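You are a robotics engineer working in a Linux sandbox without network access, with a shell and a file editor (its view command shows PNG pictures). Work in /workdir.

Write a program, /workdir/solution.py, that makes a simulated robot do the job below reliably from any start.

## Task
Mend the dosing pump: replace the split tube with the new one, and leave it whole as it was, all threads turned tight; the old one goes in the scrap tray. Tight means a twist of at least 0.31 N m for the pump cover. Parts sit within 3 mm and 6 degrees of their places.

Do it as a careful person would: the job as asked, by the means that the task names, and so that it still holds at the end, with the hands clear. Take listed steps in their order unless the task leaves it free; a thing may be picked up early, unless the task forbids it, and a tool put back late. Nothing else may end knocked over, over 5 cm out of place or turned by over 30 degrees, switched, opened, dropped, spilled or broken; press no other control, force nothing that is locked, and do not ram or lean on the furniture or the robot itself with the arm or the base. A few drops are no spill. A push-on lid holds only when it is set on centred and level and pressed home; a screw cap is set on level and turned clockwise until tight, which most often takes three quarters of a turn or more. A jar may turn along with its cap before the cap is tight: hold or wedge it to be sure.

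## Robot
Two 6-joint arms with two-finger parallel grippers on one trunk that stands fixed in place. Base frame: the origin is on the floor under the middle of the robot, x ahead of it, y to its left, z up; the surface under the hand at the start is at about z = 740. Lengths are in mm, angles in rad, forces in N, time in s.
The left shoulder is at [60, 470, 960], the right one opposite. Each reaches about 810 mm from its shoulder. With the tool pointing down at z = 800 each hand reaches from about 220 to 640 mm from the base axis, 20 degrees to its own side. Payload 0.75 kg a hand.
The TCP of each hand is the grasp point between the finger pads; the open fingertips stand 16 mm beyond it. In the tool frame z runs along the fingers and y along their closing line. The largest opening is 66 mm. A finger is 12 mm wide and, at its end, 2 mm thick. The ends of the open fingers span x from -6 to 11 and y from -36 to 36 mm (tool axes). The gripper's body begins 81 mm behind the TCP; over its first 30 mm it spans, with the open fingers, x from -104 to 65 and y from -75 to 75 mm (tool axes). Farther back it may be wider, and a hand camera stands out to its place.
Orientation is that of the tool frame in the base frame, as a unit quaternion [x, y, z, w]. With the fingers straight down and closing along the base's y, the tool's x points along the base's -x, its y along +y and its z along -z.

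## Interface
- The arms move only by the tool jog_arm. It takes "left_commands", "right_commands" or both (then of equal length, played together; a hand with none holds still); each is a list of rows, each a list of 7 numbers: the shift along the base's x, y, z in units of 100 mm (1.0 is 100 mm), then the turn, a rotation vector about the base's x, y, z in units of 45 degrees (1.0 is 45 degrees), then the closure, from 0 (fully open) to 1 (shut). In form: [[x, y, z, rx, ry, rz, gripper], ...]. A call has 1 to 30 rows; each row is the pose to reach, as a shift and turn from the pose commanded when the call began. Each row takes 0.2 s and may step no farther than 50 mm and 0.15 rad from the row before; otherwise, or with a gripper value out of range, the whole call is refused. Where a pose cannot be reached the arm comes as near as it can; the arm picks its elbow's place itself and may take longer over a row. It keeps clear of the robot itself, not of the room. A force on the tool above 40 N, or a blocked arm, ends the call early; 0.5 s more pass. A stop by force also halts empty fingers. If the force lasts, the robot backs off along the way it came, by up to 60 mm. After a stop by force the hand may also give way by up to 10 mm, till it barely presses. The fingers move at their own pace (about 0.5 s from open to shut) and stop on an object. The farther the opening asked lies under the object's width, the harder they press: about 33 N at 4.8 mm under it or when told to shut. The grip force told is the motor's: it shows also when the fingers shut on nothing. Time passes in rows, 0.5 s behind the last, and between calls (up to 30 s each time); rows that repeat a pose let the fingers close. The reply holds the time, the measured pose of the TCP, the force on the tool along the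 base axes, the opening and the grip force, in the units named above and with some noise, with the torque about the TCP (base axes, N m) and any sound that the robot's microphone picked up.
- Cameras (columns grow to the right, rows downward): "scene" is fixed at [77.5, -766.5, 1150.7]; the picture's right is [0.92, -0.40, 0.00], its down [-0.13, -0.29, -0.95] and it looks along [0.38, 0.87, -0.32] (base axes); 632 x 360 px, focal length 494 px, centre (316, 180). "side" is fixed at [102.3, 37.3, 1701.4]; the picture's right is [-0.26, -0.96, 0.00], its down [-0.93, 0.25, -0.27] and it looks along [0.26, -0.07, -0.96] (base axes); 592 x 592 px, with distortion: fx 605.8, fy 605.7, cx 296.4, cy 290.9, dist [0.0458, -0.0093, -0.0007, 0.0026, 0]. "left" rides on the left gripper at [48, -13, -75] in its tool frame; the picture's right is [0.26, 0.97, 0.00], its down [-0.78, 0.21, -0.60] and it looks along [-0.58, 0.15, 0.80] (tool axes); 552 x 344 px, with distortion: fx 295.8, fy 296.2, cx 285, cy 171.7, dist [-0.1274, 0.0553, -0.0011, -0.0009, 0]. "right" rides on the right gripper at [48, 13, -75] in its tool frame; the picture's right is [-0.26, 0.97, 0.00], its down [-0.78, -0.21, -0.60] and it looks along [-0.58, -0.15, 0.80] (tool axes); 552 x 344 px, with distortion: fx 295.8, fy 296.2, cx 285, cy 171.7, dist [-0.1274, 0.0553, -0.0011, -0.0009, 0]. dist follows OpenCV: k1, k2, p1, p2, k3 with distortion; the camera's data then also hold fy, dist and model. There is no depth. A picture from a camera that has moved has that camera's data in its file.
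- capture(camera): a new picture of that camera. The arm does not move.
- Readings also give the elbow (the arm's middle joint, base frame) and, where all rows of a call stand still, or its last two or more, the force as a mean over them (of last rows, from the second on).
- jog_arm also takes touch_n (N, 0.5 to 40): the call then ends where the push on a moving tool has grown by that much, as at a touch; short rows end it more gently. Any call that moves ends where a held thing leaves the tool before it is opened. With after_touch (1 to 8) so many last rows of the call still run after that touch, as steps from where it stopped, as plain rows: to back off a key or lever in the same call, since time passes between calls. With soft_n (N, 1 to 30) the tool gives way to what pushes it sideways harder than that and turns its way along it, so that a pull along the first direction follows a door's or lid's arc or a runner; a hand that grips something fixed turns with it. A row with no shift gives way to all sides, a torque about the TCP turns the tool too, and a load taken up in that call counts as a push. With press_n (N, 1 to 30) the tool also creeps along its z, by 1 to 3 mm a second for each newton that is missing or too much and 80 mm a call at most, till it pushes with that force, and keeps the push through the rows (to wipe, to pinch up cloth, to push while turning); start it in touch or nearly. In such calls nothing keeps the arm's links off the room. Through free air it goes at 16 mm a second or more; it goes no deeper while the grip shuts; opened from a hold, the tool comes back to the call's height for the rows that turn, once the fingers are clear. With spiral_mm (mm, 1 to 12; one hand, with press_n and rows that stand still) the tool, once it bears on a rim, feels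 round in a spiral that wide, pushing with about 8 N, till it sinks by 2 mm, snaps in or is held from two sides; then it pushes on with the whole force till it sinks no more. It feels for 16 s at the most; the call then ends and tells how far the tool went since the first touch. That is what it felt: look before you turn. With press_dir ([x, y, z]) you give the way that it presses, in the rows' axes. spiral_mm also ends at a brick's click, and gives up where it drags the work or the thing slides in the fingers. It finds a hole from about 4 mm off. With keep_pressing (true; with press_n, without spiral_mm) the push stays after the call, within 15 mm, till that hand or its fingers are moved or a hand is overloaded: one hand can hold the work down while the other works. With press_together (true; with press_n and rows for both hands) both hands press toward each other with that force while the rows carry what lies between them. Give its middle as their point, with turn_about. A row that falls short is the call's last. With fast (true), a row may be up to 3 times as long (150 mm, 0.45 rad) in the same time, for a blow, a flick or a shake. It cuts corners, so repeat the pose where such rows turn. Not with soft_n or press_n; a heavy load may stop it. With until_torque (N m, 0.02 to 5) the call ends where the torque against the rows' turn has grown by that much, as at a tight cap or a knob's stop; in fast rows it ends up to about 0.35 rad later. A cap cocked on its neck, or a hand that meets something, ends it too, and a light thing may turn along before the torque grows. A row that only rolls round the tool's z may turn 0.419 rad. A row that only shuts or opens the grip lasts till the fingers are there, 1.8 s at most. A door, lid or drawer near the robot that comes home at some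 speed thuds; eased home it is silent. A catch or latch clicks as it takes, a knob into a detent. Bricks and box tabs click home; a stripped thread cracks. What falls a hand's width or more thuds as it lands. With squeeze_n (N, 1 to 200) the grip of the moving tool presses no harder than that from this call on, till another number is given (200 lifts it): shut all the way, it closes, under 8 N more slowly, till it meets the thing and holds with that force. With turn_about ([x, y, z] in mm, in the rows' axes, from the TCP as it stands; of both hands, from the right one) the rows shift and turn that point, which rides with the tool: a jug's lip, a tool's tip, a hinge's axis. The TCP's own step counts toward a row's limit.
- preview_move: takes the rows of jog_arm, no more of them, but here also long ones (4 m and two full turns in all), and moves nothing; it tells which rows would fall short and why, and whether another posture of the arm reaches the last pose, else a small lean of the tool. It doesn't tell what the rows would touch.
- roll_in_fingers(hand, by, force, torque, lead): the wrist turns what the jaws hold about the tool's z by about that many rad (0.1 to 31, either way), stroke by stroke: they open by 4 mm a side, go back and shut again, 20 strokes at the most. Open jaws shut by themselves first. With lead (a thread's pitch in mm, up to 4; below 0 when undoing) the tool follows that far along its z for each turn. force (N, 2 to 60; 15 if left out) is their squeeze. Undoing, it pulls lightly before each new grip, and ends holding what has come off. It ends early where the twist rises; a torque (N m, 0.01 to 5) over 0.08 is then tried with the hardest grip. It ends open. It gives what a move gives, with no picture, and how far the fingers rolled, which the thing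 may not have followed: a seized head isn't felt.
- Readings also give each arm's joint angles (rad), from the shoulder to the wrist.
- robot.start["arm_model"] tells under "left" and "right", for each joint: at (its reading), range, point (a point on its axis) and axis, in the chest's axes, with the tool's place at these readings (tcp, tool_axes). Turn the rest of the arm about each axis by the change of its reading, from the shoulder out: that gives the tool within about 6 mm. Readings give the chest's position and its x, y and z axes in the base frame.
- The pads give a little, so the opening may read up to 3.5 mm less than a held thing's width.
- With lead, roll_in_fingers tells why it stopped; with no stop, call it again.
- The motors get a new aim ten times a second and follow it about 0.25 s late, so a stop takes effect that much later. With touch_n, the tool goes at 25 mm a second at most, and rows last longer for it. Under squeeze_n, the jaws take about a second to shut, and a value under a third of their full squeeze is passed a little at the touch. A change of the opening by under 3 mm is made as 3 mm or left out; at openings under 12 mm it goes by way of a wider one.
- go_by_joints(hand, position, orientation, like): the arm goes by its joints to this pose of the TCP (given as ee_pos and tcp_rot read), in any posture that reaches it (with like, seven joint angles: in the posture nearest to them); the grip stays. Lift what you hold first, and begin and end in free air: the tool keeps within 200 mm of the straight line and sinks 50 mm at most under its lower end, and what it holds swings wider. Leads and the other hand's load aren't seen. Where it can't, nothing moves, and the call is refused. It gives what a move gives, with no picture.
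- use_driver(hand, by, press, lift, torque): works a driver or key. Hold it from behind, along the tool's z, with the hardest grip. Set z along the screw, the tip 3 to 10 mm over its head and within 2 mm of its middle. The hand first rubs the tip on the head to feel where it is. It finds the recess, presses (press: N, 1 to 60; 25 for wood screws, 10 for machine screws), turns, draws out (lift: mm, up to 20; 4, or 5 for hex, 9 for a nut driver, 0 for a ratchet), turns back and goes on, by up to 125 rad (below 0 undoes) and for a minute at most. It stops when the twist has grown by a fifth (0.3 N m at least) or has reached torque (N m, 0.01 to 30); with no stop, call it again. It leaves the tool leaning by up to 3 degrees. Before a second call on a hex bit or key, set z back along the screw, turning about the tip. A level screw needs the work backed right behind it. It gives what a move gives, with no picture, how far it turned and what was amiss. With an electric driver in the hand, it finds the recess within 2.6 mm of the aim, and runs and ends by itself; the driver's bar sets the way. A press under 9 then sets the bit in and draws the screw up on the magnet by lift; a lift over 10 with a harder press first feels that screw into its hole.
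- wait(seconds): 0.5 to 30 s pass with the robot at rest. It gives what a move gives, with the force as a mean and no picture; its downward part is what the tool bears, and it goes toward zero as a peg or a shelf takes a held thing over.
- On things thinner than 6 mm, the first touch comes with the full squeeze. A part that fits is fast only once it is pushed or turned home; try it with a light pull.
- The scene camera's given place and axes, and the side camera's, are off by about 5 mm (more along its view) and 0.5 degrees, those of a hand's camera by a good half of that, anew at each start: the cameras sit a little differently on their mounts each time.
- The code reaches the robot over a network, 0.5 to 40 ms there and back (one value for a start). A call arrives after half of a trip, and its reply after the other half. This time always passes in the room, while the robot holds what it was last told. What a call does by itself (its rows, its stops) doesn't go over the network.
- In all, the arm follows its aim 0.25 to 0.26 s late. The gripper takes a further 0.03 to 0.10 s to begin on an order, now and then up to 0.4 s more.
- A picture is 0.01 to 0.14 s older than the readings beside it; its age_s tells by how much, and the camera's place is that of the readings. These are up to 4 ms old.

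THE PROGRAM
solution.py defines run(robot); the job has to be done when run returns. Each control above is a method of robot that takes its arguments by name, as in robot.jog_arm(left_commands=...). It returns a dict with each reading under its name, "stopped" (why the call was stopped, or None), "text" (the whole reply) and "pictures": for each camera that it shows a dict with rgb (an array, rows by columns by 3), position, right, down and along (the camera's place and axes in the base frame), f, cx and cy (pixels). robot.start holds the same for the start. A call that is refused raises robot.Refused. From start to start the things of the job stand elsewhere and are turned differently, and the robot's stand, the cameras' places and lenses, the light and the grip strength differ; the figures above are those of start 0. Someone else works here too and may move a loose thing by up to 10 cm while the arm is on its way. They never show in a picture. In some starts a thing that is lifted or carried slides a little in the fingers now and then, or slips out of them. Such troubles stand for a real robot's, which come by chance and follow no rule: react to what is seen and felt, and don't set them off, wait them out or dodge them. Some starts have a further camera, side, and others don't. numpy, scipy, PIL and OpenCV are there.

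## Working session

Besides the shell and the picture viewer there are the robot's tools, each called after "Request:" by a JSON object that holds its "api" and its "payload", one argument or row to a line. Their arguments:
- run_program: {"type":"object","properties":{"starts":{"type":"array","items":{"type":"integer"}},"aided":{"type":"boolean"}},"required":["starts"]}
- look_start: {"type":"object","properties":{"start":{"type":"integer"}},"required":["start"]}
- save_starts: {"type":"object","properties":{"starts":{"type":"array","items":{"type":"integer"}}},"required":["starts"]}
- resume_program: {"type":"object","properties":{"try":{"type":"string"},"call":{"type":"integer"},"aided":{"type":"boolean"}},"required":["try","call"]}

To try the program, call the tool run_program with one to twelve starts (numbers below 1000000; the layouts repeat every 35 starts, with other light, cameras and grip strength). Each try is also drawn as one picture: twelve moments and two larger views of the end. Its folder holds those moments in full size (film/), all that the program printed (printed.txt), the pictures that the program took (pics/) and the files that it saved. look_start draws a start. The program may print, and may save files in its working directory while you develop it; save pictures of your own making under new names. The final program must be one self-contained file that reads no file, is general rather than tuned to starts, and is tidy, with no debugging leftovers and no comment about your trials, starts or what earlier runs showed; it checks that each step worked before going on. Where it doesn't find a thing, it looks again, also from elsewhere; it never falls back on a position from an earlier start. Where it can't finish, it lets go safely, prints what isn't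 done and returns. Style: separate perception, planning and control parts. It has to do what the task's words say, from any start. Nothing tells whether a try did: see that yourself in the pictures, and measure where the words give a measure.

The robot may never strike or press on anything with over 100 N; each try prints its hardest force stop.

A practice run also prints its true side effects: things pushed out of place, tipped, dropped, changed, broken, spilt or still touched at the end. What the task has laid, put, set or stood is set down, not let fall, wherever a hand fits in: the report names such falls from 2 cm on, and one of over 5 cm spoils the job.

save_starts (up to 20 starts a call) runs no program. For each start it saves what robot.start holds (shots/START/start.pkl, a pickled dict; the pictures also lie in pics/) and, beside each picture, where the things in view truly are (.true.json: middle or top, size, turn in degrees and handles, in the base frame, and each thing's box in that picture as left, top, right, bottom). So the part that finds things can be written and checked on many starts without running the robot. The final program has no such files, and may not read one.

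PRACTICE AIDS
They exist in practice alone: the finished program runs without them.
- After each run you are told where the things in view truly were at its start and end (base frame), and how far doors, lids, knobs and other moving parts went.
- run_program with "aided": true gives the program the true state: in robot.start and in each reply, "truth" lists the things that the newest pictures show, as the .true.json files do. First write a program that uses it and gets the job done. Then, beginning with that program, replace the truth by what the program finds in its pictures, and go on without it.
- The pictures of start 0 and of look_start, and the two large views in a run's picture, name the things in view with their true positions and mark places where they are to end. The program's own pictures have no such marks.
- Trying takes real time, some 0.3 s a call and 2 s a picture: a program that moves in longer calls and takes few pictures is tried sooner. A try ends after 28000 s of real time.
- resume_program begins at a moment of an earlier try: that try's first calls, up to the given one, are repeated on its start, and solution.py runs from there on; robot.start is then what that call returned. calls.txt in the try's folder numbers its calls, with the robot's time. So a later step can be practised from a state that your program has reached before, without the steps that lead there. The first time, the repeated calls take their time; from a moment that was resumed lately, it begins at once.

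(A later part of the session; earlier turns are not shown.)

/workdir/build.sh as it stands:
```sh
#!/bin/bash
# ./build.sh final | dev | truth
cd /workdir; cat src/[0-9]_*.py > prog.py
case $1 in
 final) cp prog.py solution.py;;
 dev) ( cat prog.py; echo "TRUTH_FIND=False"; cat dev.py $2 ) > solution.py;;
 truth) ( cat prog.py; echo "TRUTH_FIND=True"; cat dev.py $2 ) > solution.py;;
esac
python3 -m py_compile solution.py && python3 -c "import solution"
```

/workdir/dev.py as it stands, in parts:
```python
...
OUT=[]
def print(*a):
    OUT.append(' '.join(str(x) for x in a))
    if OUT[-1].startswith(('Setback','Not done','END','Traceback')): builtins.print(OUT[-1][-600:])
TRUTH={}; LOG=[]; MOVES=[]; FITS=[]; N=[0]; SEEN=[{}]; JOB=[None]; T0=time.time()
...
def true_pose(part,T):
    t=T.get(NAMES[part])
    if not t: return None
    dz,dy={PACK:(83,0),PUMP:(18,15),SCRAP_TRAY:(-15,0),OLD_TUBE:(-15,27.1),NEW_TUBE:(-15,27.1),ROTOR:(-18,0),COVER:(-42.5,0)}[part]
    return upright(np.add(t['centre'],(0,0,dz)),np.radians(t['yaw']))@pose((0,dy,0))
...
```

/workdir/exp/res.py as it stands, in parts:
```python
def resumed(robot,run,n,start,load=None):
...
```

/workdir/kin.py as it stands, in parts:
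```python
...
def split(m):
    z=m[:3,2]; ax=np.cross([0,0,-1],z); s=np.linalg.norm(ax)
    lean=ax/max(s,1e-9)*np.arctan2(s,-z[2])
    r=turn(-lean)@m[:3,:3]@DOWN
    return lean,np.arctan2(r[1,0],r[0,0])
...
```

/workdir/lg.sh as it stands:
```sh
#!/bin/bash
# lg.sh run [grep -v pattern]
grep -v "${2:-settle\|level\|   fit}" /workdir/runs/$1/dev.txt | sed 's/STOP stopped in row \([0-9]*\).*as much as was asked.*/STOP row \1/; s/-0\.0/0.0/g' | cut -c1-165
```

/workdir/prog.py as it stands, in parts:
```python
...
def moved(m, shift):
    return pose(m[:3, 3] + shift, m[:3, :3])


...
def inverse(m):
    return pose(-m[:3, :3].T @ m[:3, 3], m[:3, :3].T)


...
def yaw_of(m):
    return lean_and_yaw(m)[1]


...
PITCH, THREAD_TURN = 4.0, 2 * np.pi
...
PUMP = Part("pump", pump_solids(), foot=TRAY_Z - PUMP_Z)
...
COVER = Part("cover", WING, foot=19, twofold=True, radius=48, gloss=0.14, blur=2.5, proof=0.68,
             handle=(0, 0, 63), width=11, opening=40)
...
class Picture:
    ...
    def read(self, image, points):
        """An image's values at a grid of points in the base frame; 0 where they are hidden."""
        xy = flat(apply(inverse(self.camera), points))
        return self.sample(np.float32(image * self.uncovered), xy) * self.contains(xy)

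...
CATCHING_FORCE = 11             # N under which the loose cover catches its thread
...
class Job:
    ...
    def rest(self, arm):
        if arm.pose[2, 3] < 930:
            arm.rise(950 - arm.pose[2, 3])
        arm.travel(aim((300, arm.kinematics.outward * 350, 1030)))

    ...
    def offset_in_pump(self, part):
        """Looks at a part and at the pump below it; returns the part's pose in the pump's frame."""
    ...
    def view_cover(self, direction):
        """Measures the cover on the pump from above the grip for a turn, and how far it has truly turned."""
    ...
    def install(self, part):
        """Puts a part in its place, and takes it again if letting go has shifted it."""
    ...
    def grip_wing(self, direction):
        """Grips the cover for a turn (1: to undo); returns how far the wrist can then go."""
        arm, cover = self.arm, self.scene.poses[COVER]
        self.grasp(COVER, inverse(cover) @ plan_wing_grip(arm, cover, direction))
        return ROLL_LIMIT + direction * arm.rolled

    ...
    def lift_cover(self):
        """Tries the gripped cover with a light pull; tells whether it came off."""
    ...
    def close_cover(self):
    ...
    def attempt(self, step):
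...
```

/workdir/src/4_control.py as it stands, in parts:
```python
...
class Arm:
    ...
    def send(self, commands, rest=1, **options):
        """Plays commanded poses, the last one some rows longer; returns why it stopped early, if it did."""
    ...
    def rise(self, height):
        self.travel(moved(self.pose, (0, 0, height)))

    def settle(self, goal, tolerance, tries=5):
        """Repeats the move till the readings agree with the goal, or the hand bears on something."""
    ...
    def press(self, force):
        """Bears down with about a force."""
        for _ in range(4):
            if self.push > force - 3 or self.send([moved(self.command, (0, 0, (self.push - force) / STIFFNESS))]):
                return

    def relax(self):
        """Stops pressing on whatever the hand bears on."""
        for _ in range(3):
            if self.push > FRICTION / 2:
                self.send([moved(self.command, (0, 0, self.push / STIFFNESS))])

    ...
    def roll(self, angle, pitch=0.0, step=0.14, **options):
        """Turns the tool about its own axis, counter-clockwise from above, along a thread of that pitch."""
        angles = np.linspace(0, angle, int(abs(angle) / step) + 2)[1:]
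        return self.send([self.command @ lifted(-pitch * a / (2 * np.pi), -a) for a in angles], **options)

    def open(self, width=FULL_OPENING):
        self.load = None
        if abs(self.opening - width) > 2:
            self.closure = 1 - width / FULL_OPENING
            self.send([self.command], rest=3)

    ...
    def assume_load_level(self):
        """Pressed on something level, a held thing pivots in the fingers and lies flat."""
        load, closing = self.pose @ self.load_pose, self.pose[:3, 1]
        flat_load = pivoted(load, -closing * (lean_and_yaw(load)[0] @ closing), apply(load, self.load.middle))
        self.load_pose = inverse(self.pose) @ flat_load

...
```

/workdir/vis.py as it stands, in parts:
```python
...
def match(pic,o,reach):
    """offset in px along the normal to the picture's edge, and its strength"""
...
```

```bash
cd /workdir && ls runs/049_start36 runs/046_start142 && for d in runs/04[5-9]_*; do f=$d/dev.txt; [ -f $f ] || continue; python3 - "$d" <<'E'
import sys,re
d=sys.argv[1]; L=open(d+'/dev.txt').read().split('\n')
try: i=max(k for k,l in enumerate(L) if l.startswith('Done: fit the rotor'))
except ValueError: sys.exit()
out=[];tot=0;cur=None;seg=[]
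for l in L[i:]:
    m=re.match(r'\[\d+\] (close_on|roll|press) \w \(([^|]*)\|(\S+) (\S+) (\S+)\) s(\d+) F (\S+) (\S+) (\S+).* w (\S+)',l)
    if not m: continue
    y=float(m[5]); w=float(m[10])
    if m[1]=='close_on': cur=y; seg.append([m[3],m[4],m[6],0,None]); base=y
    elif m[1]=='press' and seg: seg[-1][4]=m[9]
    elif m[1]=='roll' and w<20: seg[-1][3]=(base-y)%360
seg=[s for s in seg if s[3]]
print(d[5:],'total %.0f'%sum(s[3] for s in seg),[(s[0],s[1],s[2],round(s[3]),s[4]) for s in seg])
E
done
```

```text
runs/046_start142:
calls.txt
film
film.png
pics
printed.txt
solution.py

runs/049_start36:
calls.txt
dev.txt
film
film.png
log.pkl
pics
printed.txt
solution.py
047_start140 total 363 [('0.1', '-0.0', '557', 194, '9'), ('0.1', '-0.2', '558', 170, None)]
048_start104 total 371 [('1.0', '-0.8', '598', 195, '8'), ('1.1', '-0.8', '598', 176, None)]
048_start115 total 366 [('-0.2', '-0.0', '579', 300, '9'), ('-0.3', '-0.2', '578', 66, None)]
048_start14 total 349 [('-0.4', '0.0', '599', 308, '12'), ('-0.8', '-0.7', '597', 40, None)]
048_start34 total 357 [('1.4', '-1.2', '600', 195, '9'), ('1.6', '-1.2', '599', 162, None)]
048_start57 total 351 [('-0.3', '-0.2', '569', 313, '8'), ('0.0', '-0.1', '568', 38, None)]
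048_start70 total 357 [('-0.2', '0.1', '558', 193, '9'), ('0.1', '-0.2', '556', 164, None)]
048_start71 total 358 [('1.1', '-0.8', '598', 198, '9'), ('0.6', '-0.8', '599', 160, None)]
049_start106 total 359 [('1.1', '-0.7', '599', 197, '10'), ('1.1', '-1.0', '599', 162, None)]
049_start140 total 363 [('0.0', '-0.3', '556', 194, '9'), ('-0.2', '0.0', '559', 170, None)]
049_start141 total 358 [('0.9', '-0.9', '599', 198, '9'), ('1.3', '-1.3', '599', 160, None)]
049_start35 total 360 [('-0.1', '0.0', '557', 193, '12'), ('0.0', '0.1', '558', 167, None)]
049_start36 total 374 [('2.0', '-1.4', '598', 196, '9'), ('1.6', '-1.3', '599', 177, None)]
049_start71 total 358 [('1.1', '-0.6', '599', 199, '10'), ('0.9', '-0.9', '601', 159, None)]
```

```bash
cd /workdir && for d in runs/03[5-9]_* runs/04[0-9]_*; do f=$d/dev.txt; [ -f $f ] || continue; python3 - "$d" <<'E'
import sys,re
d=sys.argv[1]; L=open(d+'/dev.txt').read().split('\n')
try: i=max(k for k,l in enumerate(L) if l.startswith('Done: fit the rotor'))
except ValueError: sys.exit()
seg=[]
for l in L[i:]:
    m=re.match(r'\[\d+\] (close_on|roll|press) \w \(([^|]*)\|(\S+) (\S+) (\S+)\) s(\d+) F (\S+) (\S+) (\S+).* w (\S+)',l)
    if not m: continue
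    y=float(m[5]); w=float(m[10])
    if m[1]=='close_on': seg.append([m[3],m[4],m[6],0,None]); base=y
    elif m[1]=='press' and seg: seg[-1][4]=m[9]
    elif m[1]=='roll' and w<20 and seg: seg[-1][3]=(base-y)%360
seg=[s for s in seg if s[3]]
s=int(d.split('start')[1])
if seg: print(s%35,s,d[5:8],'%.0f'%sum(s[3] for s in seg), 'P' if seg[0][4] else '-')
E
done | sort -n -k1,1 -k2,2 | awk '{printf "%s/%s@%s:%s%s  ", $1,$2,$3,$4,$5} END{print ""}' | fold -w 200
```

```text
0/35@049:360P  0/70@039:360-  0/70@040:360-  0/70@048:357P  0/140@047:363P  0/140@049:363P  1/36@049:374P  1/71@039:364-  1/71@048:358P  1/71@049:358P  1/106@049:359P  1/141@049:358P  2/72@039:353-  3
/3@037:386-  3/108@041:357-  4/4@037:355-  4/109@041:354-  5/75@039:348-  6/76@039:363-  7/77@039:354-  8/8@036:358-  8/8@041:480-  8/113@041:452-  9/79@039:350-  10/10@036:353-  10/115@041:349-  10/1
15@048:366P  11/11@036:351-  11/116@041:354-  12/82@039:364-  13/13@036:355-  13/48@037:357-  13/118@041:651-  14/14@036:351-  14/14@040:353-  14/14@048:349P  15/85@040:364-  16/16@036:350-  16/121@04
1:352-  17/17@036:351-  17/122@041:351-  18/18@036:349-  18/123@041:350-  19/89@039:355-  20/90@039:359-  21/21@037:351-  21/126@041:352-  22/22@037:691P  22/22@038:353-  22/57@038:353-  22/57@040:351
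-  22/57@048:351P  23/93@039:362-  24/24@037:350-  24/24@038:353-  24/59@038:354-  25/25@038:364-  25/25@040:364-  25/60@038:357-  26/96@040:368-  27/27@038:356-  27/62@038:348-  28/98@040:351-  29/99
@040:352-  31/31@037:366-  31/101@040:350-  32/137@041:360-  33/33@037:355-  34/34@037:355-  34/34@040:371-  34/34@048:357P  34/104@040:356-  34/104@048:371P  
```

```bash
cd /workdir && cat exp/res.py; echo ----; cat exp/x4.py; echo ----; sed -n 316,336p runs/049_start36/calls.txt | cut -c1-200
```

```text
def resumed(robot,run,n,start,load=None):
    class Fake: pass
    f=Fake(); f.start=pickle.load(open(f'/workdir/shots/{start}/start.pkl','rb'))
    j=JOB[0]=Job(f); link=j.arms[0].link; link.robot=robot; link.readings.update(robot.start); N[0]=n
    log=pickle.load(open(f'/workdir/runs/{run}/log.pkl','rb'))['log']; e=min((x for x in log if x['n']>n),key=lambda x:x['n'])
    P={p.name:p for p in NAMES}
    j.scene.poses={P[k]:v for k,v in e['poses'].items()}; j.scene.mounted=[P[k] for k in e['mounted']]
    for a in j.arms:
        x=[x for x in log if x['side']==a.side and x['n']<=n]
        if x: a.reading_errors=x[-1]['errors']
        a.assume_command(np.zeros(6)); a.closure=1-a.opening/66
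        if a.side==e['side']: j.arm=a
    return j
def guarded(f):
    def run(robot):
        try: f(robot)
        except Exception: print(traceback.format_exc())
        finally:
            pickle.dump(dict(log=LOG,moves=MOVES,fits=FITS),open('log.pkl','wb')); open('dev.txt','w').write('\n'.join(OUT)+'\n')
    return run
----
exec(open('/workdir/exp/res.py').read())
@guarded
def run(robot):
    t=round(robot.start['time_s'],1)
    run_,n,start=min([(396.2,'041_start8',270,8),(424.7,'041_start113',297,113),(371.5,'041_start118',255,118)],key=lambda x:abs(x[0]-t))[1:]
    j=resumed(robot,run_,n,start); a=j.arm
    d=pickle.load(open(f'/workdir/runs/{run_}/log.pkl','rb'))
    m=[m for m in d['moves'] if m[9]==n][-1]
    a.command=a.kinematics.forward(m[4]); a.closure=1.0; a.load=COVER
    e=[x for x in d['log'] if x['n']<n][-1]
    j.scene.poses[COVER]=e['poses']['cover']; a.load_pose=inverse(a.pose)@j.scene.poses[COVER]
    j.wound=0.12
    j.turn_cover(-(ROLL_LIMIT-a.rolled), step=0.08, until_torque=0.3); a.relax(); j.release()
    j.close_cover()
    builtins.print('\n'.join(l for l in OUT if not l.startswith('   ')), j.wound)
----
316 440.4 s jog_arm
317 441.7 s jog_arm
318 441.7 s capture
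319 448.8 s jog_arm
320 450.2 s jog_arm
321 450.2 s capture
322 452.8 s jog_arm
323 454.4 s jog_arm
324 455.9 s jog_arm
325 455.9 s capture
326 457.3 s jog_arm
327 458.4 s jog_arm
328 459.6 s jog_arm
329 461.3 s jog_arm
330 462.2 s jog_arm
331 463.2 s jog_arm
332 464.1 s jog_arm
333 471.0 s jog_arm
334 475.2 s jog_arm
335 476.1 s jog_arm
336 477.6 s jog_arm
```

```bash
cd /workdir && ls shots | tr '\n' ' ' ; cat > exp/x5.py <<'E'
exec(open('/workdir/exp/res.py').read())
@guarded
def run(robot):
    t=round(robot.start['time_s'],1)
    run_,n,start=min([(441.7,'049_start36',318,36)],key=lambda x:abs(x[0]-t))[1:]
    j=resumed(robot,run_,n,start); a=j.arm
    j.wound=0.0
    j.close_cover()
    j.rest(a)
    builtins.print('\n'.join(l[:130] for l in OUT if not l.startswith('   ')), j.wound)
E
./build.sh dev exp/x5.py
```

```text
0 1 10 11 113 118 12 13 14 15 16 17 18 19 2 20 21 22 23 24 25 26 27 28 29 3 30 31 32 33 34 35 36 37 38 39 4 5 6 7 8 9 
```

Request:
{"api": "save_starts", "payload": {
  "starts": [36]
}}

```text
shots/36: start.pkl, pics/000_scene.true.json, pics/000_right.true.json, pics/000_left.true.json, pics/000_side.true.json
```

Request:
{"api": "resume_program", "payload": {
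  "try": "049_start36",
  "call": 318,
  "aided": true
}}

```text
start 36: the program ran to its end; ended at 527 s after 47 calls; force stops 0; side effects: none; picture: runs/051_start36/film.png
truly, at the start (base frame, mm): dosing pump middle [433.0, -14.0, 789.0], turned -95.0 degrees; new tube middle [373.0, 136.0, 760.0], turned -90.0 degrees; pump rotor middle [448.0, -15.0, 825.0], turned -95.0 degrees; pump cover middle [448.0, -15.0, 849.0], turned -95.0 degrees; split tube middle [420.0, -13.0, 822.0], turned -95.0 degrees; scrap tray top [429.0, -172.0, 749.0], turned -90.0 degrees; service tray middle [440.0, -24.0, 748.0], turned -90.0 degrees; scrap tray middle [429.0, -172.0, 760.0], turned -90.0 degrees; blue coupling middle [411.0, -441.0, 748.0], turned 0.0 degrees; pump leaflet middle [757.0, 44.0, 873.0], turned -105.0 degrees; red coupling middle [497.0, -431.0, 748.0], turned 0.0 degrees
truly, at the end (base frame, mm): dosing pump middle [434.0, -13.0, 789.0], turned -95.0 degrees; new tube middle [423.0, -12.0, 822.0], turned -95.0 degrees; pump rotor middle [449.0, -14.0, 825.0], turned -94.0 degrees; pump cover middle [449.0, -14.0, 849.0], turned -103.0 degrees; split tube middle [431.0, -171.0, 764.0], turned -90.0 degrees; scrap tray top [430.0, -171.0, 749.0], turned -90.0 degrees; blue coupling middle [411.0, -441.0, 748.0], turned 0.0 degrees; red coupling middle [497.0, -431.0, 748.0], turned 0.0 degrees; red coupling middle [368.0, -551.0, 748.0], turned 0.0 degrees; scrap tray middle [430.0, -171.0, 760.0], turned -90.0 degrees; black plug middle [325.0, -583.0, 748.0], turned 180.0 degrees; detergent pack middle [614.0, -454.0, 822.0], turned -90.0 degrees; blue coupling middle [454.0, -601.0, 748.0], turned 0.0 degrees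; rinse aid pack middle [614.0, -555.0, 822.0], turned -90.0 degrees; blue hose middle [412.0, -675.0, 744.0]
[322] roll r (427.8 -32.8 927.4|1.4 -1.5 72.9) s588 F 1 1 -2 M -0.07 -0.01 0.08 tw0.08 w 65.9
[332] close_on r (434.8 -5.7 873.5|2.0 -1.3 78.8) s599 F -11 -15 0 M 0.16 -0.14 0.09 tw0.09 w 11.0
[334] press r (435.2 -5.6 873.4|2.2 -1.8 78.9) s598 F 7 8 13 M -0.44 0.63 0.13 tw0.12 w 11.0
[336] roll r (435.0 -7.2 870.8|0.5 -0.7 -117.7) s602 F -12 -17 7 M 0.11 -0.21 0.2 tw0.20 w 11.0
[346] roll r (417.5 -28.9 936.3|1.4 -1.0 57.9) s588 F -3 -3 -4 M 0.03 -0.13 0.13 tw0.13 w 66.0
[355] close_on r (434.4 -5.0 870.0|1.7 -1.4 61.6) s599 F 12 16 3 M -0.2 0.29 0.05 tw0.05 w 11.0
[358] STOP stopped in row 12 (right hand): the torque grew by the amount asked; the commanded pose is now the measured one
[358] roll r (433.6 -6.6 868.3|0.5 -1.0 -104.4) s601 F -11 -16 0 M 0.39 0.05 0.05 tw0.04 w 11.3
[359] roll r (433.8 -6.6 868.3|0.7 -1.1 -104.3) s600 F 12 13 5 M -0.33 0.25 0.54 tw0.54 w 11.3
[360] roll r (433.8 -6.5 868.2|0.7 -1.1 -104.8) s600 F 11 14 4 M -0.31 0.31 0.8 tw0.80 w 11.4 6.330010985211022
```

```bash
cd /workdir && cat > exp/x5.py <<'E'
exec(open('/workdir/exp/res.py').read())
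@guarded
def run(robot):
    t=round(robot.start['time_s'],1)
    run_,n,start=min([(441.7,'049_start36',318,36)],key=lambda x:abs(x[0]-t))[1:]
    j=resumed(robot,run_,n,start); a=j.arm
    j.wound=0.0
    j.view_cover(-1)
    j.grip_wing(-1)
    for k in range(6):
        low=a.pose
        j.offset_in_pump(COVER)
        off=j.lift_cover()
        print('OFF',k,off)
        if not off: break
        a.settle(low,1.0); a.press(CATCHING_FORCE)
        j.offset_in_pump(COVER)
        if k: a.roll(-0.04*k,PITCH,step=0.08)
        a.relax()
    builtins.print('\n'.join(l[:130] for l in OUT if not l.startswith('   ')), j.wound)
E
./build.sh dev exp/x5.py
```

```text
(no output)
```

Request:
{"api": "resume_program", "payload": {
  "try": "049_start36",
  "call": 318,
  "aided": true
}}

```text
start 36: the program ran to its end; ended at 513 s after 75 calls; force stops 0; side effects: pump cover is still touched; picture: runs/052_start36/film.png
truly, at the start (base frame, mm): dosing pump middle [433.0, -14.0, 789.0], turned -95.0 degrees; new tube middle [373.0, 136.0, 760.0], turned -90.0 degrees; pump rotor middle [448.0, -15.0, 825.0], turned -95.0 degrees; pump cover middle [448.0, -15.0, 849.0], turned -95.0 degrees; split tube middle [420.0, -13.0, 822.0], turned -95.0 degrees; scrap tray top [429.0, -172.0, 749.0], turned -90.0 degrees; service tray middle [440.0, -24.0, 748.0], turned -90.0 degrees; scrap tray middle [429.0, -172.0, 760.0], turned -90.0 degrees; blue coupling middle [411.0, -441.0, 748.0], turned 0.0 degrees; pump leaflet middle [757.0, 44.0, 873.0], turned -105.0 degrees; red coupling middle [497.0, -431.0, 748.0], turned 0.0 degrees
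truly, at the end (base frame, mm): dosing pump middle [432.0, -17.0, 789.0], turned -96.0 degrees; new tube middle [421.0, -16.0, 822.0], turned -97.0 degrees; pump rotor middle [447.0, -19.0, 825.0], turned -96.0 degrees; pump cover middle [451.0, -13.0, 857.0], turned -135.0 degrees; split tube middle [431.0, -171.0, 764.0], turned -90.0 degrees; scrap tray top [430.0, -171.0, 749.0], turned -90.0 degrees; service tray middle [441.0, -23.0, 748.0], turned -90.0 degrees; scrap tray middle [430.0, -171.0, 760.0], turned -90.0 degrees; pump leaflet middle [757.0, 44.0, 873.0], turned -105.0 degrees; red coupling middle [497.0, -431.0, 748.0], turned 0.0 degrees
4 -6.5 875.0|1.5 -1.1 78.7) s601 F 8 8 13 M -0.48 0.39 -0.07 tw-0.07 w 11.0
[341] rel cover (-4.1 3.0 6.5|0.8 -0.6 -5.8) T(-4 2 6|t1 y-6) 1.00 1.00 0.57 F 8 8 13
[343] rel cover (-2.7 1.5 6.6|0.4 -1.0 -6.0) T(-4 1 6|t1 y-6) 1.00 1.00 0.59 F -9 -14 2
[346] rel cover (-5.2 1.1 27.2|1.3 0.3 -6.1) T(-5 -0 28|t1 y-6) 1.00 1.00 0.60 F 14 16 -1
OFF 1 True
[350] press r (434.0 -5.5 874.8|1.6 -1.1 79.2) s600 F 6 8 11 M -0.61 0.54 -0.06 tw-0.06 w 11.0
[351] rel cover (-4.9 1.4 5.8|0.8 -0.7 -5.4) T(-5 -0 6|t2 y-6) 0.98 0.98 0.57 F 6 8 11
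[352] roll r (433.6 -5.2 874.9|1.9 -1.3 77.5) s599 F -12 -16 4 M -0.01 0.18 0.2 tw0.19 w 11.0
[353] rel cover (-5.2 1.5 6.0|0.9 -0.6 -7.0) T(-6 -1 6|t2 y-7) 1.00 1.00 0.58 F -12 -16 4
[356] rel cover (-5.0 1.9 22.7|1.4 -0.3 -7.2) T(-5 -0 24|t1 y-8) 1.00 1.00 0.60 F 0 1 -7
OFF 2 True
[359] press r (433.3 -4.7 875.0|2.0 -1.3 77.5) s599 F 6 10 12 M -0.57 0.51 -0.03 tw-0.03 w 11.0
[360] rel cover (-5.4 1.1 6.0|1.0 -0.6 -7.0) T(-6 -1 6|t2 y-7) 1.00 1.00 0.56 F 6 10 12
[361] roll r (433.4 -3.4 874.8|2.5 -1.6 73.9) s598 F 5 7 10 M -0.37 0.32 0.32 tw0.32 w 11.0
[363] rel cover (-5.9 0.6 5.9|0.9 -0.7 -10.7) T(-6 -1 6|t2 y-11) 1.00 1.00 0.57 F -13 -15 -1
[365] rel cover (-7.8 1.9 24.9|1.4 -0.0 -10.7) T(-7 0 26|t1 y-11) 1.00 1.00 0.66 F 13 14 0
OFF 3 True
[370] press r (432.9 -4.6 874.7|2.6 -1.9 73.3) s596 F 9 12 8 M -0.5 0.5 0.15 tw0.14 w 11.0
[371] rel cover (-7.0 1.1 5.5|1.2 -0.3 -10.8) T(-7 -1 6|t1 y-11) 1.00 1.00 0.57 F 9 12 8
[372] roll r (434.0 -4.7 874.7|2.8 -2.0 66.7) s596 F -2 -2 4 M -0.3 0.18 0.23 tw0.23 w 11.0
[374] rel cover (-6.8 2.0 5.6|1.0 -0.2 -17.5) T(-6 0 6|t1 y-18) 1.00 1.00 0.61 F 1 1 3
[376] rel cover (-5.2 0.9 21.8|0.8 -0.5 -17.7) T(-6 -1 22|t2 y-18) 1.00 1.00 0.66 F -12 -15 -2
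OFF 4 True
[381] press r (433.7 -4.9 875.2|3.6 -2.7 66.3) s592 F 9 11 8 M -0.6 0.5 0.06 tw0.06 w 11.0
[382] rel cover (-7.2 2.4 6.2|1.6 0.5 -17.9) T(-7 0 6|t1 y-19) 1.00 1.00 0.59 F 9 11 8
[383] roll r (434.4 -4.3 875.5|4.0 -2.8 57.7) s591 F -10 -12 1 M -0.08 0.13 0.11 tw0.10 w 11.0
[384] rel cover (-8.2 3.0 6.1|1.1 0.9 -26.5) T(-7 1 6|t0 y-27) 0.99 1.00 0.61 F -10 -12 1
[386] rel cover (-6.7 3.0 23.9|1.1 0.4 -26.8) T(-6 0 24|t1 y-27) 1.00 1.00 0.68 F -13 -16 -2
OFF 5 True
[390] press r (435.1 -3.2 875.8|4.5 -3.4 57.6) s590 F 10 12 8 M -0.42 0.57 -0.03 tw-0.05 w 11.0
[391] rel cover (-10.3 3.9 6.4|1.6 1.4 -26.5) T(-9 1 8|t0 y-27) 1.00 1.00 0.60 F 10 12 8
[392] roll r (441.6 -7.8 875.9|4.4 -3.8 46.0) s590 F 8 7 6 M -0.47 0.25 0.15 tw0.16 w 11.0 0.0
```

```bash
cd /workdir && ./lg.sh 052_start36 | head -n 12
```

```text
   anywhere321 pump 0.64/553 c0.38 (437.2 -6.5 806.5|0.1 -0.5 -94.1) T(448.9 -14.3 807|t0 y-95)
[330] close_on r (434.8 -6.1 872.7|1.6 -1.0 78.7) s600 F -1 0 0 M 0.03 0.05 0.03 tw0.03 w 11.0
[331] rel cover (-0.5 1.5 4.1|0.6 -0.3 -7.3) T(-0 0 4|t0 y-7) 1.00 1.00 0.63 F -1 0 0
[334] rel cover (-7.3 4.9 27.5|1.8 1.3 -6.4) T(-6 3 28|t3 y-7) 1.00 1.00 0.61 F 14 18 0
OFF 0 True
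[340] press r (435.4 -6.5 875.0|1.5 -1.1 78.7) s601 F 8 8 13 M -0.48 0.39 0.07 tw0.07 w 11.0
[341] rel cover (-4.1 3.0 6.5|0.8 -0.6 -5.8) T(-4 2 6|t1 y-6) 1.00 1.00 0.57 F 8 8 13
[343] rel cover (-2.7 1.5 6.6|0.4 -1.0 -6.0) T(-4 1 6|t1 y-6) 1.00 1.00 0.59 F -9 -14 2
[346] rel cover (-5.2 1.1 27.2|1.3 0.3 -6.1) T(-5 -0 28|t1 y-6) 1.00 1.00 0.60 F 14 16 -1
OFF 1 True
[350] press r (434.0 -5.5 874.8|1.6 -1.1 79.2) s600 F 6 8 11 M -0.61 0.54 0.06 tw0.06 w 11.0
[351] rel cover (-4.9 1.4 5.8|0.8 -0.7 -5.4) T(-5 -0 6|t2 y-6) 0.98 0.98 0.57 F 6 8 11
```

```bash
cd /workdir && cat > exp/x5.py <<'E'
exec(open('/workdir/exp/res.py').read())
VAR=['A']
def turn_cover(self, angle, **options):
    arm, start = self.arm, self.arm.rolled
    arm.send([moved(arm.command, (0, 0, -4))])
    if angle < 0 and self.wound < 0.5:
        arm.press(20 if VAR[0]=='C' else CATCHING_FORCE)
        if VAR[0]=='B':
            arm.roll(-0.1,PITCH,step=0.012); angle+=0.1
    stopped = arm.roll(angle, PITCH, **options)
    self.wound += arm.rolled - start
    arm.assume_load_level()
    return bool(stopped)
Job.turn_cover=turn_cover
def tyaw(): return np.degrees(yaw_of(inverse(true_pose(PUMP,TRUTH))@true_pose(COVER,TRUTH)))
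@guarded
def run(robot):
    t=round(robot.start['time_s'],1)
    run_,n,start=min([(441.7,'049_start36',318,36)],key=lambda x:abs(x[0]-t))[1:]
    j=resumed(robot,run_,n,start); a=j.arm
    j.wound=0.0; y0=-7
    for k in range(15):
        VAR[0]='ABC'[k%3]
        if not j.attempt(j.close_cover): break
        j.view_cover(1); y1=tyaw()
        builtins.print(VAR[0],'set %.0f end %.0f extra %.0f wound %.0f'%(y0,y1,(y0-y1+10+90)%180-90,np.degrees(j.wound)),N[0])
        if not j.attempt(j.unscrew_cover): break
        a.rise(20); j.wound=0.0
        if not j.attempt(lambda:j.install(COVER)): break
        y0=tyaw()
E
./build.sh dev exp/x5.py
```

```text
(no output)
```

Request:
{"api": "resume_program", "payload": {
  "try": "049_start36",
  "call": 318,
  "aided": true
}}

```text
start 36: the program ran to its end; ended at 2949 s after 1709 calls; force stops 0; side effects: none; picture: runs/053_start36/film.png
truly, at the start (base frame, mm): dosing pump middle [433.0, -14.0, 789.0], turned -95.0 degrees; new tube middle [373.0, 136.0, 760.0], turned -90.0 degrees; pump rotor middle [448.0, -15.0, 825.0], turned -95.0 degrees; pump cover middle [448.0, -15.0, 849.0], turned -95.0 degrees; split tube middle [420.0, -13.0, 822.0], turned -95.0 degrees; scrap tray top [429.0, -172.0, 749.0], turned -90.0 degrees; service tray middle [440.0, -24.0, 748.0], turned -90.0 degrees; scrap tray middle [429.0, -172.0, 760.0], turned -90.0 degrees; blue coupling middle [411.0, -441.0, 748.0], turned 0.0 degrees; pump leaflet middle [757.0, 44.0, 873.0], turned -105.0 degrees; red coupling middle [497.0, -431.0, 748.0], turned 0.0 degrees
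truly, at the end (base frame, mm): dosing pump middle [438.0, -30.0, 789.0], turned -107.0 degrees; new tube middle [428.0, -27.0, 822.0], turned -107.0 degrees; pump rotor middle [452.0, -34.0, 825.0], turned -107.0 degrees; pump cover middle [452.0, -34.0, 854.0], turned -112.0 degrees; split tube middle [436.0, -169.0, 764.0], turned -91.0 degrees; service tray middle [446.0, -17.0, 748.0], turned -90.0 degrees; scrap tray middle [435.0, -169.0, 760.0], turned -92.0 degrees; pump leaflet middle [757.0, 44.0, 873.0], turned -105.0 degrees; red coupling middle [497.0, -431.0, 748.0], turned 0.0 degrees; blue coupling middle [411.0, -441.0, 748.0], turned 0.0 degrees; detergent pack middle [614.0, -454.0, 822.0], turned -90.0 degrees
A set -7 end -17 extra 20 wound 370 361
B set -7 end -22 extra 25 wound 374 493
C set -7 end -6 extra 9 wound 359 596
A set -7 end -9 extra 12 wound 363 718
B set -7 end -3 extra 6 wound 357 828
C set -7 end -4 extra 7 wound 358 934
A set -6 end -2 extra 6 wound 357 1044
B set -7 end -2 extra 5 wound 356 1150
C set -6 end -2 extra 6 wound 356 1256
A set -6 end -18 extra 22 wound 370 1380
B set -5 end -7 extra 12 wound 362 1498
C set -3 end -17 extra 24 wound 372 1621
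A set -7 end -2 extra 5 wound 355 1735
B set -7 end -15 extra 18 wound 367 1851
C set -5 end -2 extra 7 wound 357 1965
```

```bash
cd /workdir && python3 - <<'E'
import re,pickle,numpy as np
L=open('runs/053_start36/dev.txt').read().split('\n')
ex=[20,25,9,12,6,7,6,5,6,22,12,24,5,18,7]
k=0
for i,l in enumerate(L):
    m=re.match(r'\[(\d+)\] press r .*\|(\S+) (\S+) (\S+)\)',l)
    if m and abs(float(m[2]))<6:
        prev=[x for x in L[:i] if 'close_on' in x][-1]
        nxt=[x for x in L[i:] if '] roll' in x][:2]
        print('ABC'[k%3],ex[k]); k+=1
        for x in [prev,l]+nxt[:1+(k%3==2)]: print('   ',x[:120].replace('-0.0','0.0'))
E
```

```text
A 20
    [330] close_on r (434.9 -8.3 875.1|1.3 -1.3 79.1) s599 F -10 -11 0 M 0.06 0.04 0.09 tw0.09 w 11.0
    [332] press r (434.9 -7.9 873.4|1.6 -1.6 79.1) s598 F 8 13 10 M -0.56 0.47 -0.1 tw-0.10 w 11.0
    [334] roll r (435.5 -6.0 870.9|1.4 -1.3 -117.2) s600 F -10 -11 -1 M 0.19 -0.16 0.19 tw0.19 w 11.0
B 25
    [389] close_on r (438.2 -7.2 878.6|1.9 -1.4 10.1) s601 F -12 -14 0 M 0.04 -0.12 0.08 tw0.08 w 11.0
    [419] press r (438.7 -7.1 879.1|2.7 -0.9 79.4) s600 F 8 10 9 M -0.26 0.15 0.09 tw0.09 w 10.9
    [429] roll r (429.6 -36.5 935.6|1.8 -0.9 73.9) s589 F 8 7 0 M 0.08 0.04 0.13 tw0.13 w 65.9
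    [442] roll r (435.3 -6.8 873.3|2.2 -1.7 74.4) s597 F -13 -15 0 M -0.12 0.05 0.13 tw0.14 w 11.0
C 9
    [437] close_on r (435.5 -6.5 873.4|1.6 -1.2 79.6) s600 F 4 7 0 M 0.04 0.04 0.06 tw0.06 w 11.0
    [441] press r (435.4 -6.5 873.2|2.1 -1.7 79.6) s597 F 8 12 10 M -0.52 0.42 0.02 tw0.02 w 11.0
    [442] roll r (435.3 -6.8 873.3|2.2 -1.7 74.4) s597 F -13 -15 0 M -0.12 0.05 0.13 tw0.14 w 11.0
A 12
    [525] close_on r (438.0 -6.8 871.9|1.8 -1.5 9.2) s600 F -12 -16 0 M 0.02 -0.18 0.05 tw0.06 w 11.0
    [547] press r (438.1 -5.9 872.3|2.3 -0.9 79.4) s601 F 6 8 8 M -0.35 0.2 -0.14 tw-0.14 w 10.9
    [556] roll r (429.9 -34.3 938.0|2.2 -0.1 74.8) s592 F -2 -4 -5 M 0.11 0.03 0.12 tw0.12 w 65.9
B 6
    [561] close_on r (435.9 -5.4 874.0|2.0 -1.5 79.5) s599 F -12 -14 0 M 0.04 0.02 -0.18 tw-0.18 w 11.0
    [565] press r (436.1 -5.2 873.7|2.8 -2.0 79.7) s596 F 4 4 18 M -0.63 0.63 -0.1 tw-0.11 w 11.0
    [567] roll r (435.8 -6.2 870.3|2.3 -2.1 -117.4) s596 F 3 3 17 M -0.61 0.49 0.19 tw0.19 w 11.0
    [578] roll r (420.5 -29.1 935.2|1.3 -2.2 58.0) s587 F 4 6 -2 M 0.01 -0.12 0.13 tw0.13 w 66.0
C 7
    [624] close_on r (439.2 -6.2 871.8|2.3 -2.0 9.6) s599 F 5 7 7 M -0.26 0.29 0.05 tw0.05 w 11.0
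    [649] press r (439.9 -4.2 876.6|3.8 -1.5 78.8) s599 F -1 0 5 M -0.23 0.11 0.1 tw0.10 w 10.9
    [677] roll r (432.5 -34.8 944.5|2.0 -1.6 71.6) s593 F -12 -15 -4 M 0.1 0.0 0.15 tw0.15 w 65.9
A 6
    [624] close_on r (439.2 -6.2 871.8|2.3 -2.0 9.6) s599 F 5 7 7 M -0.26 0.29 0.05 tw0.05 w 11.0
    [667] press r (437.9 -8.8 872.9|4.6 -1.3 77.4) s591 F 11 16 4 M -0.43 0.35 0.08 tw-0.10 w 10.9
    [677] roll r (432.5 -34.8 944.5|2.0 -1.6 71.6) s593 F -12 -15 -4 M 0.1 0.0 0.15 tw0.15 w 65.9
B 5
    [684] close_on r (437.0 -7.1 871.8|2.0 -1.5 77.5) s598 F 8 8 5 M -0.19 0.23 0.07 tw0.07 w 11.0
    [687] press r (437.1 -7.0 871.7|2.2 -1.7 77.4) s598 F 7 7 12 M -0.45 0.58 0.1 tw0.09 w 11.0
    [689] roll r (436.9 -7.9 869.3|0.8 -1.0 -118.0) s602 F -10 -13 10 M 0.02 -0.1 0.18 tw0.18 w 11.0
    [699] roll r (422.4 -32.4 936.2|1.5 -1.4 57.1) s587 F 6 4 2 M 0.05 0.11 0.12 tw0.12 w 66.0
C 6
    [746] close_on r (438.0 -9.0 873.4|1.9 -1.4 7.6) s598 F -12 -15 0 M -0.11 -0.16 0.07 tw0.06 w 11.0
    [774] press r (434.7 -17.6 873.6|2.5 -1.0 76.4) s589 F 9 12 9 M -0.49 0.2 0.05 tw0.05 w 10.9
    [784] roll r (429.9 -39.0 934.5|0.4 -0.1 71.3) s592 F 7 9 3 M 0.01 0.08 0.11 tw0.11 w 65.9
A 22
    [794] close_on r (433.8 -16.3 871.6|-0.2 0.4 76.4) s599 F -13 -14 2 M 0.33 -0.13 -0.11 tw-0.11 w 10.9
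    [795] press r (434.0 -16.1 871.5|-0.2 0.4 76.4) s600 F 4 6 10 M -0.25 0.37 0.05 tw0.05 w 10.9
    [796] roll r (434.0 -16.1 871.5|-0.3 0.3 71.6) s600 F -13 -15 6 M 0.33 -0.12 0.16 tw0.16 w 10.9
B 12
    [859] close_on r (436.3 -18.5 870.4|-0.1 0.2 4.3) s598 F -11 -12 3 M 0.18 -0.28 -0.15 tw-0.15 w 10.9
    [880] press r (436.6 -20.8 872.9|0.9 -0.6 74.0) s593 F 12 14 5 M -0.35 0.14 -0.11 tw-0.11 w 11.0
    [891] roll r (427.7 -42.6 937.4|-0.4 1.1 67.7) s594 F -12 -14 -4 M 0.11 0.02 0.14 tw0.14 w 66.0
    [903] roll r (435.1 -18.0 869.7|0.6 -0.7 -118.2) s594 F 3 5 17 M -0.49 0.58 0.19 tw0.19 w 10.9
C 24
    [896] close_on r (434.1 -18.8 871.9|0.2 -0.2 73.3) s595 F -2 -3 0 M 0.21 0.05 0.07 tw0.07 w 10.9
    [901] press r (434.4 -18.6 871.6|0.9 -0.9 73.3) s592 F 4 5 17 M -0.71 0.95 0.02 tw0.02 w 11.0
    [903] roll r (435.1 -18.0 869.7|0.6 -0.7 -118.2) s594 F 3 5 17 M -0.49 0.58 0.19 tw0.19 w 10.9
A 5
    [960] close_on r (436.9 -18.3 870.8|0.1 -0.1 2.9) s598 F 7 8 5 M 0.05 0.13 0.08 tw0.08 w 10.9
    [990] press r (437.7 -20.7 872.4|0.4 -0.4 73.6) s595 F 4 6 9 M -0.47 0.31 0.09 tw0.09 w 10.9
    [1001] roll r (430.5 -43.7 938.9|-0.1 1.0 69.1) s594 F -11 -14 -3 M 0.03 -0.1 0.13 tw0.13 w 65.9
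B 18
    [1010] close_on r (434.7 -18.8 872.1|0.0 0.5 74.7) s598 F 1 4 1 M 0.15 0.0 0.08 tw0.08 w 10.9
    [1012] press r (434.9 -18.7 872.1|0.1 0.3 74.6) s597 F 7 10 11 M -0.5 0.41 0.08 tw0.08 w 10.9
    [1014] roll r (434.9 -18.8 869.8|0.6 -0.3 -118.4) s594 F -12 -16 4 M 0.22 -0.22 0.19 tw0.19 w 10.9
    [1023] roll r (419.9 -40.3 934.8|-0.6 0.2 56.3) s589 F 0 0 -2 M 0.11 0.04 0.14 tw0.14 w 65.9
C 7
    [1074] close_on r (438.0 -18.4 872.7|0.5 -0.5 2.1) s597 F 15 17 0 M -0.13 0.07 0.07 tw0.07 w 10.9
    [1100] press r (437.8 -20.2 874.0|1.4 -0.8 73.4) s592 F 9 11 10 M -0.42 0.3 0.06 tw0.06 w 10.9
    [1111] roll r (429.7 -43.8 938.1|-0.1 0.9 67.4) s593 F -10 -14 -4 M 0.03 0.07 0.12 tw0.12 w 65.9Traceback (most recent call last):
  File "<stdin>", line 10, in <module>
IndexError: list index out of range
```

```bash
cd /workdir && cat src/0_geometry.py
```

```text
"""Mend the dosing pump: replace its split tube with the new one.

The cover is unscrewed and set aside with the rotor, the split tube goes into
the scrap tray, and new tube, rotor and cover go back into the pump.

The parts are found in the hand cameras' pictures by their colours and outlines.
The arms are soft, so every close move is corrected by a new picture.

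Lengths are in mm and angles in rad; a pose is a 4 x 4 matrix in the base frame.
"""
from collections import namedtuple
from itertools import groupby, product

import cv2
import numpy as np
from scipy.ndimage import binary_propagation, maximum_filter
from scipy.spatial import ConvexHull
from scipy.spatial.transform import Rotation


class Setback(Exception):
    """A step did not work out."""


class Slip(Setback):
    """A part left the fingers at about a pose."""

    def __init__(self, part, last_pose):
        super().__init__(f"the {part.name} slipped out of the fingers")
        self.part, self.last_pose = part, last_pose


# =============================================================================
# Geometry
# =============================================================================

TOOL_DOWN = np.diag([-1.0, 1.0, -1.0])


def pose(position=(0, 0, 0), rotation=None):
    m = np.eye(4)
    m[:3, 3] = position
    if rotation is not None:
        m[:3, :3] = rotation
    return m


def turn(vector):
    return Rotation.from_rotvec(vector).as_matrix()


def rotvec(m):
    return Rotation.from_matrix(m[:3, :3]).as_rotvec()


def upright(position, yaw=0.0):
    return pose(position, turn((0, 0, yaw)))


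def lifted(height, yaw=0.0):
    return upright((0, 0, height), yaw)


def moved(m, shift):
    return pose(m[:3, 3] + shift, m[:3, :3])


def at_height(m, height):
    return moved(m, (0, 0, height - m[2, 3]))


def pivoted(m, vector, centre):
    """The pose m turned by a rotation vector about a point."""
    rotation = turn(vector)
    return pose(centre - rotation @ centre, rotation) @ m


def inverse(m):
    return pose(-m[:3, :3].T @ m[:3, 3], m[:3, :3].T)


def rigid(m):
    """The pose without the rounding errors that build up in long products."""
    return pose(m[:3, 3], turn(rotvec(m)))


def apply(m, points):
    return np.asarray(points) @ m[:3, :3].T + m[:3, 3]


def length(v):
    return np.linalg.norm(v, axis=-1)


def unit(v):
    return np.asarray(v, float) / length(v)[..., None]


def wrap(angle):
    return (angle + np.pi) % (2 * np.pi) - np.pi


def lean_and_yaw(m):
    """Splits a rotation into a turn about the vertical and a lean that follows it."""
    axis = np.cross((0, 0, 1), m[:3, 2])
    lean = axis / max(length(axis), 1e-9) * np.arctan2(length(axis), m[2, 2])
    level = turn(-lean) @ m[:3, :3]
    return lean, np.arctan2(level[1, 0], level[0, 0])


def tilt_of(m):
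    return length(lean_and_yaw(m)[0])


def yaw_of(m):
    return lean_and_yaw(m)[1]


def facing(m, like):
    """The pose m or its half turn, whichever points more like another pose."""
    return m if m[:3, 0] @ like[:3, 0] > 0 else m @ lifted(0, np.pi)


def aim(position, yaw=0.0, lean=(0, 0, 0)):
    """A pose of the tool with the fingers pointing down."""
    return pose(position, turn(lean) @ turn((0, 0, yaw)) @ TOOL_DOWN)


def box(x, y, z, rounding=0.0):
    signs = np.array(list(product((-1, 1), repeat=3)))
    bevel = unit(list(product((0, 1), repeat=3))[1:]) - 1
    corners = np.array(list(product(x, y, z)), float)
    return np.unique((corners[:, None] + rounding * signs[:, None] * bevel).reshape(-1, 3), axis=0)


def prism(radius, z, sides, centre=(0, 0)):
    angles = (np.arange(sides) + 0.5) * 2 * np.pi / sides
    return np.array([(centre[0] + radius * np.cos(a), centre[1] + radius * np.sin(a), h)
                     for h in z for a in angles])


def hose(path, radius):
    """The straight pieces of a round hose along a level path."""
    steps = unit(np.diff(path, axis=0))
    side = unit(np.cross(np.vstack([steps[:1], steps[:-1] + steps[1:], steps[-1:]]), (0, 0, 1)))
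    angles = np.linspace(0, 2 * np.pi, 12, endpoint=False)[:, None]
    rings = [point + radius * (np.cos(angles) * s + np.sin(angles) * (0, 0, 1))
             for point, s in zip(path, side)]
    return [np.vstack(pair) for pair in zip(rings, rings[1:])]


def curved_wall(radii, z, degrees, pieces):
    angles = np.radians(np.linspace(*degrees, pieces + 1))
    return [np.array([(r * np.cos(a), r * np.sin(a), h) for a in pair for r in radii for h in z])
            for pair in zip(angles, angles[1:])]


class Shape:
    """A body made of convex solids, each given as (material, corner points).

    A glossy face mirrors its surroundings when the cosine of the view on it is below gloss; it then counts as unseen.
    """

    def __init__(self, solids, gloss=0.0):
        self.gloss = gloss
        self.materials = np.array([material for material, _ in solids])
        self.points = np.vstack([points for _, points in solids])
        self.centres = np.array([points.mean(0) for _, points in solids])
        self.radii = [length(points - points.mean(0)).max() for _, points in solids]
        self.faces, edges = [], []
        for index, (_, points) in enumerate(solids):
            hull = ConvexHull(points)
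            self.faces.append(np.unique(hull.equations.round(5), axis=0))
            normal = hull.equations[:, :3]
            for face, corner in product(range(len(normal)), range(3)):
                other = hull.neighbors[face, corner]
                if other > face and normal[face] @ normal[other] < 0.99999:
                    ends = points[np.delete(hull.simplices[face], corner)]
                    edges.append((ends, normal[[face, other]], index))
        self.edge_ends, self.edge_normals, self.edge_solid = map(np.array, zip(*edges))

    def cast(self, origin, rays):
        """How far along each ray the body is met, and in which material."""
        depth, material = np.full(len(rays), np.inf), np.zeros(len(rays), int)
        squares = (rays * rays).sum(1)
        for faces, centre, radius, stuff in zip(self.faces, self.centres - origin, self.radii, self.materials):
            near = np.flatnonzero((rays @ centre) ** 2 >= (centre @ centre - radius ** 2) * squares)
            if len(near):
                slope = rays[near] @ faces[:, :3].T
                reach = -(faces[:, :3] @ origin + faces[:, 3]) / np.where(np.abs(slope) < 1e-12, 1e-12, slope)
                entry = np.arange(len(near)), np.where(slope < 0, reach, -np.inf).argmax(1)
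                enter = reach[entry].clip(0)
                hit = (enter < np.where(slope >= 0, reach, np.inf).min(1)) & (enter < depth[near])
                hit &= slope[entry] ** 2 >= self.gloss ** 2 * squares[near]
                depth[near[hit]], material[near[hit]] = enter[hit], stuff
        return depth, material

    def clearance(self, points):
        """About how near the nearest of the points comes to the body."""
        return min((points @ faces[:, :3].T + faces[:, 3]).max(1).min() for faces in self.faces)
```

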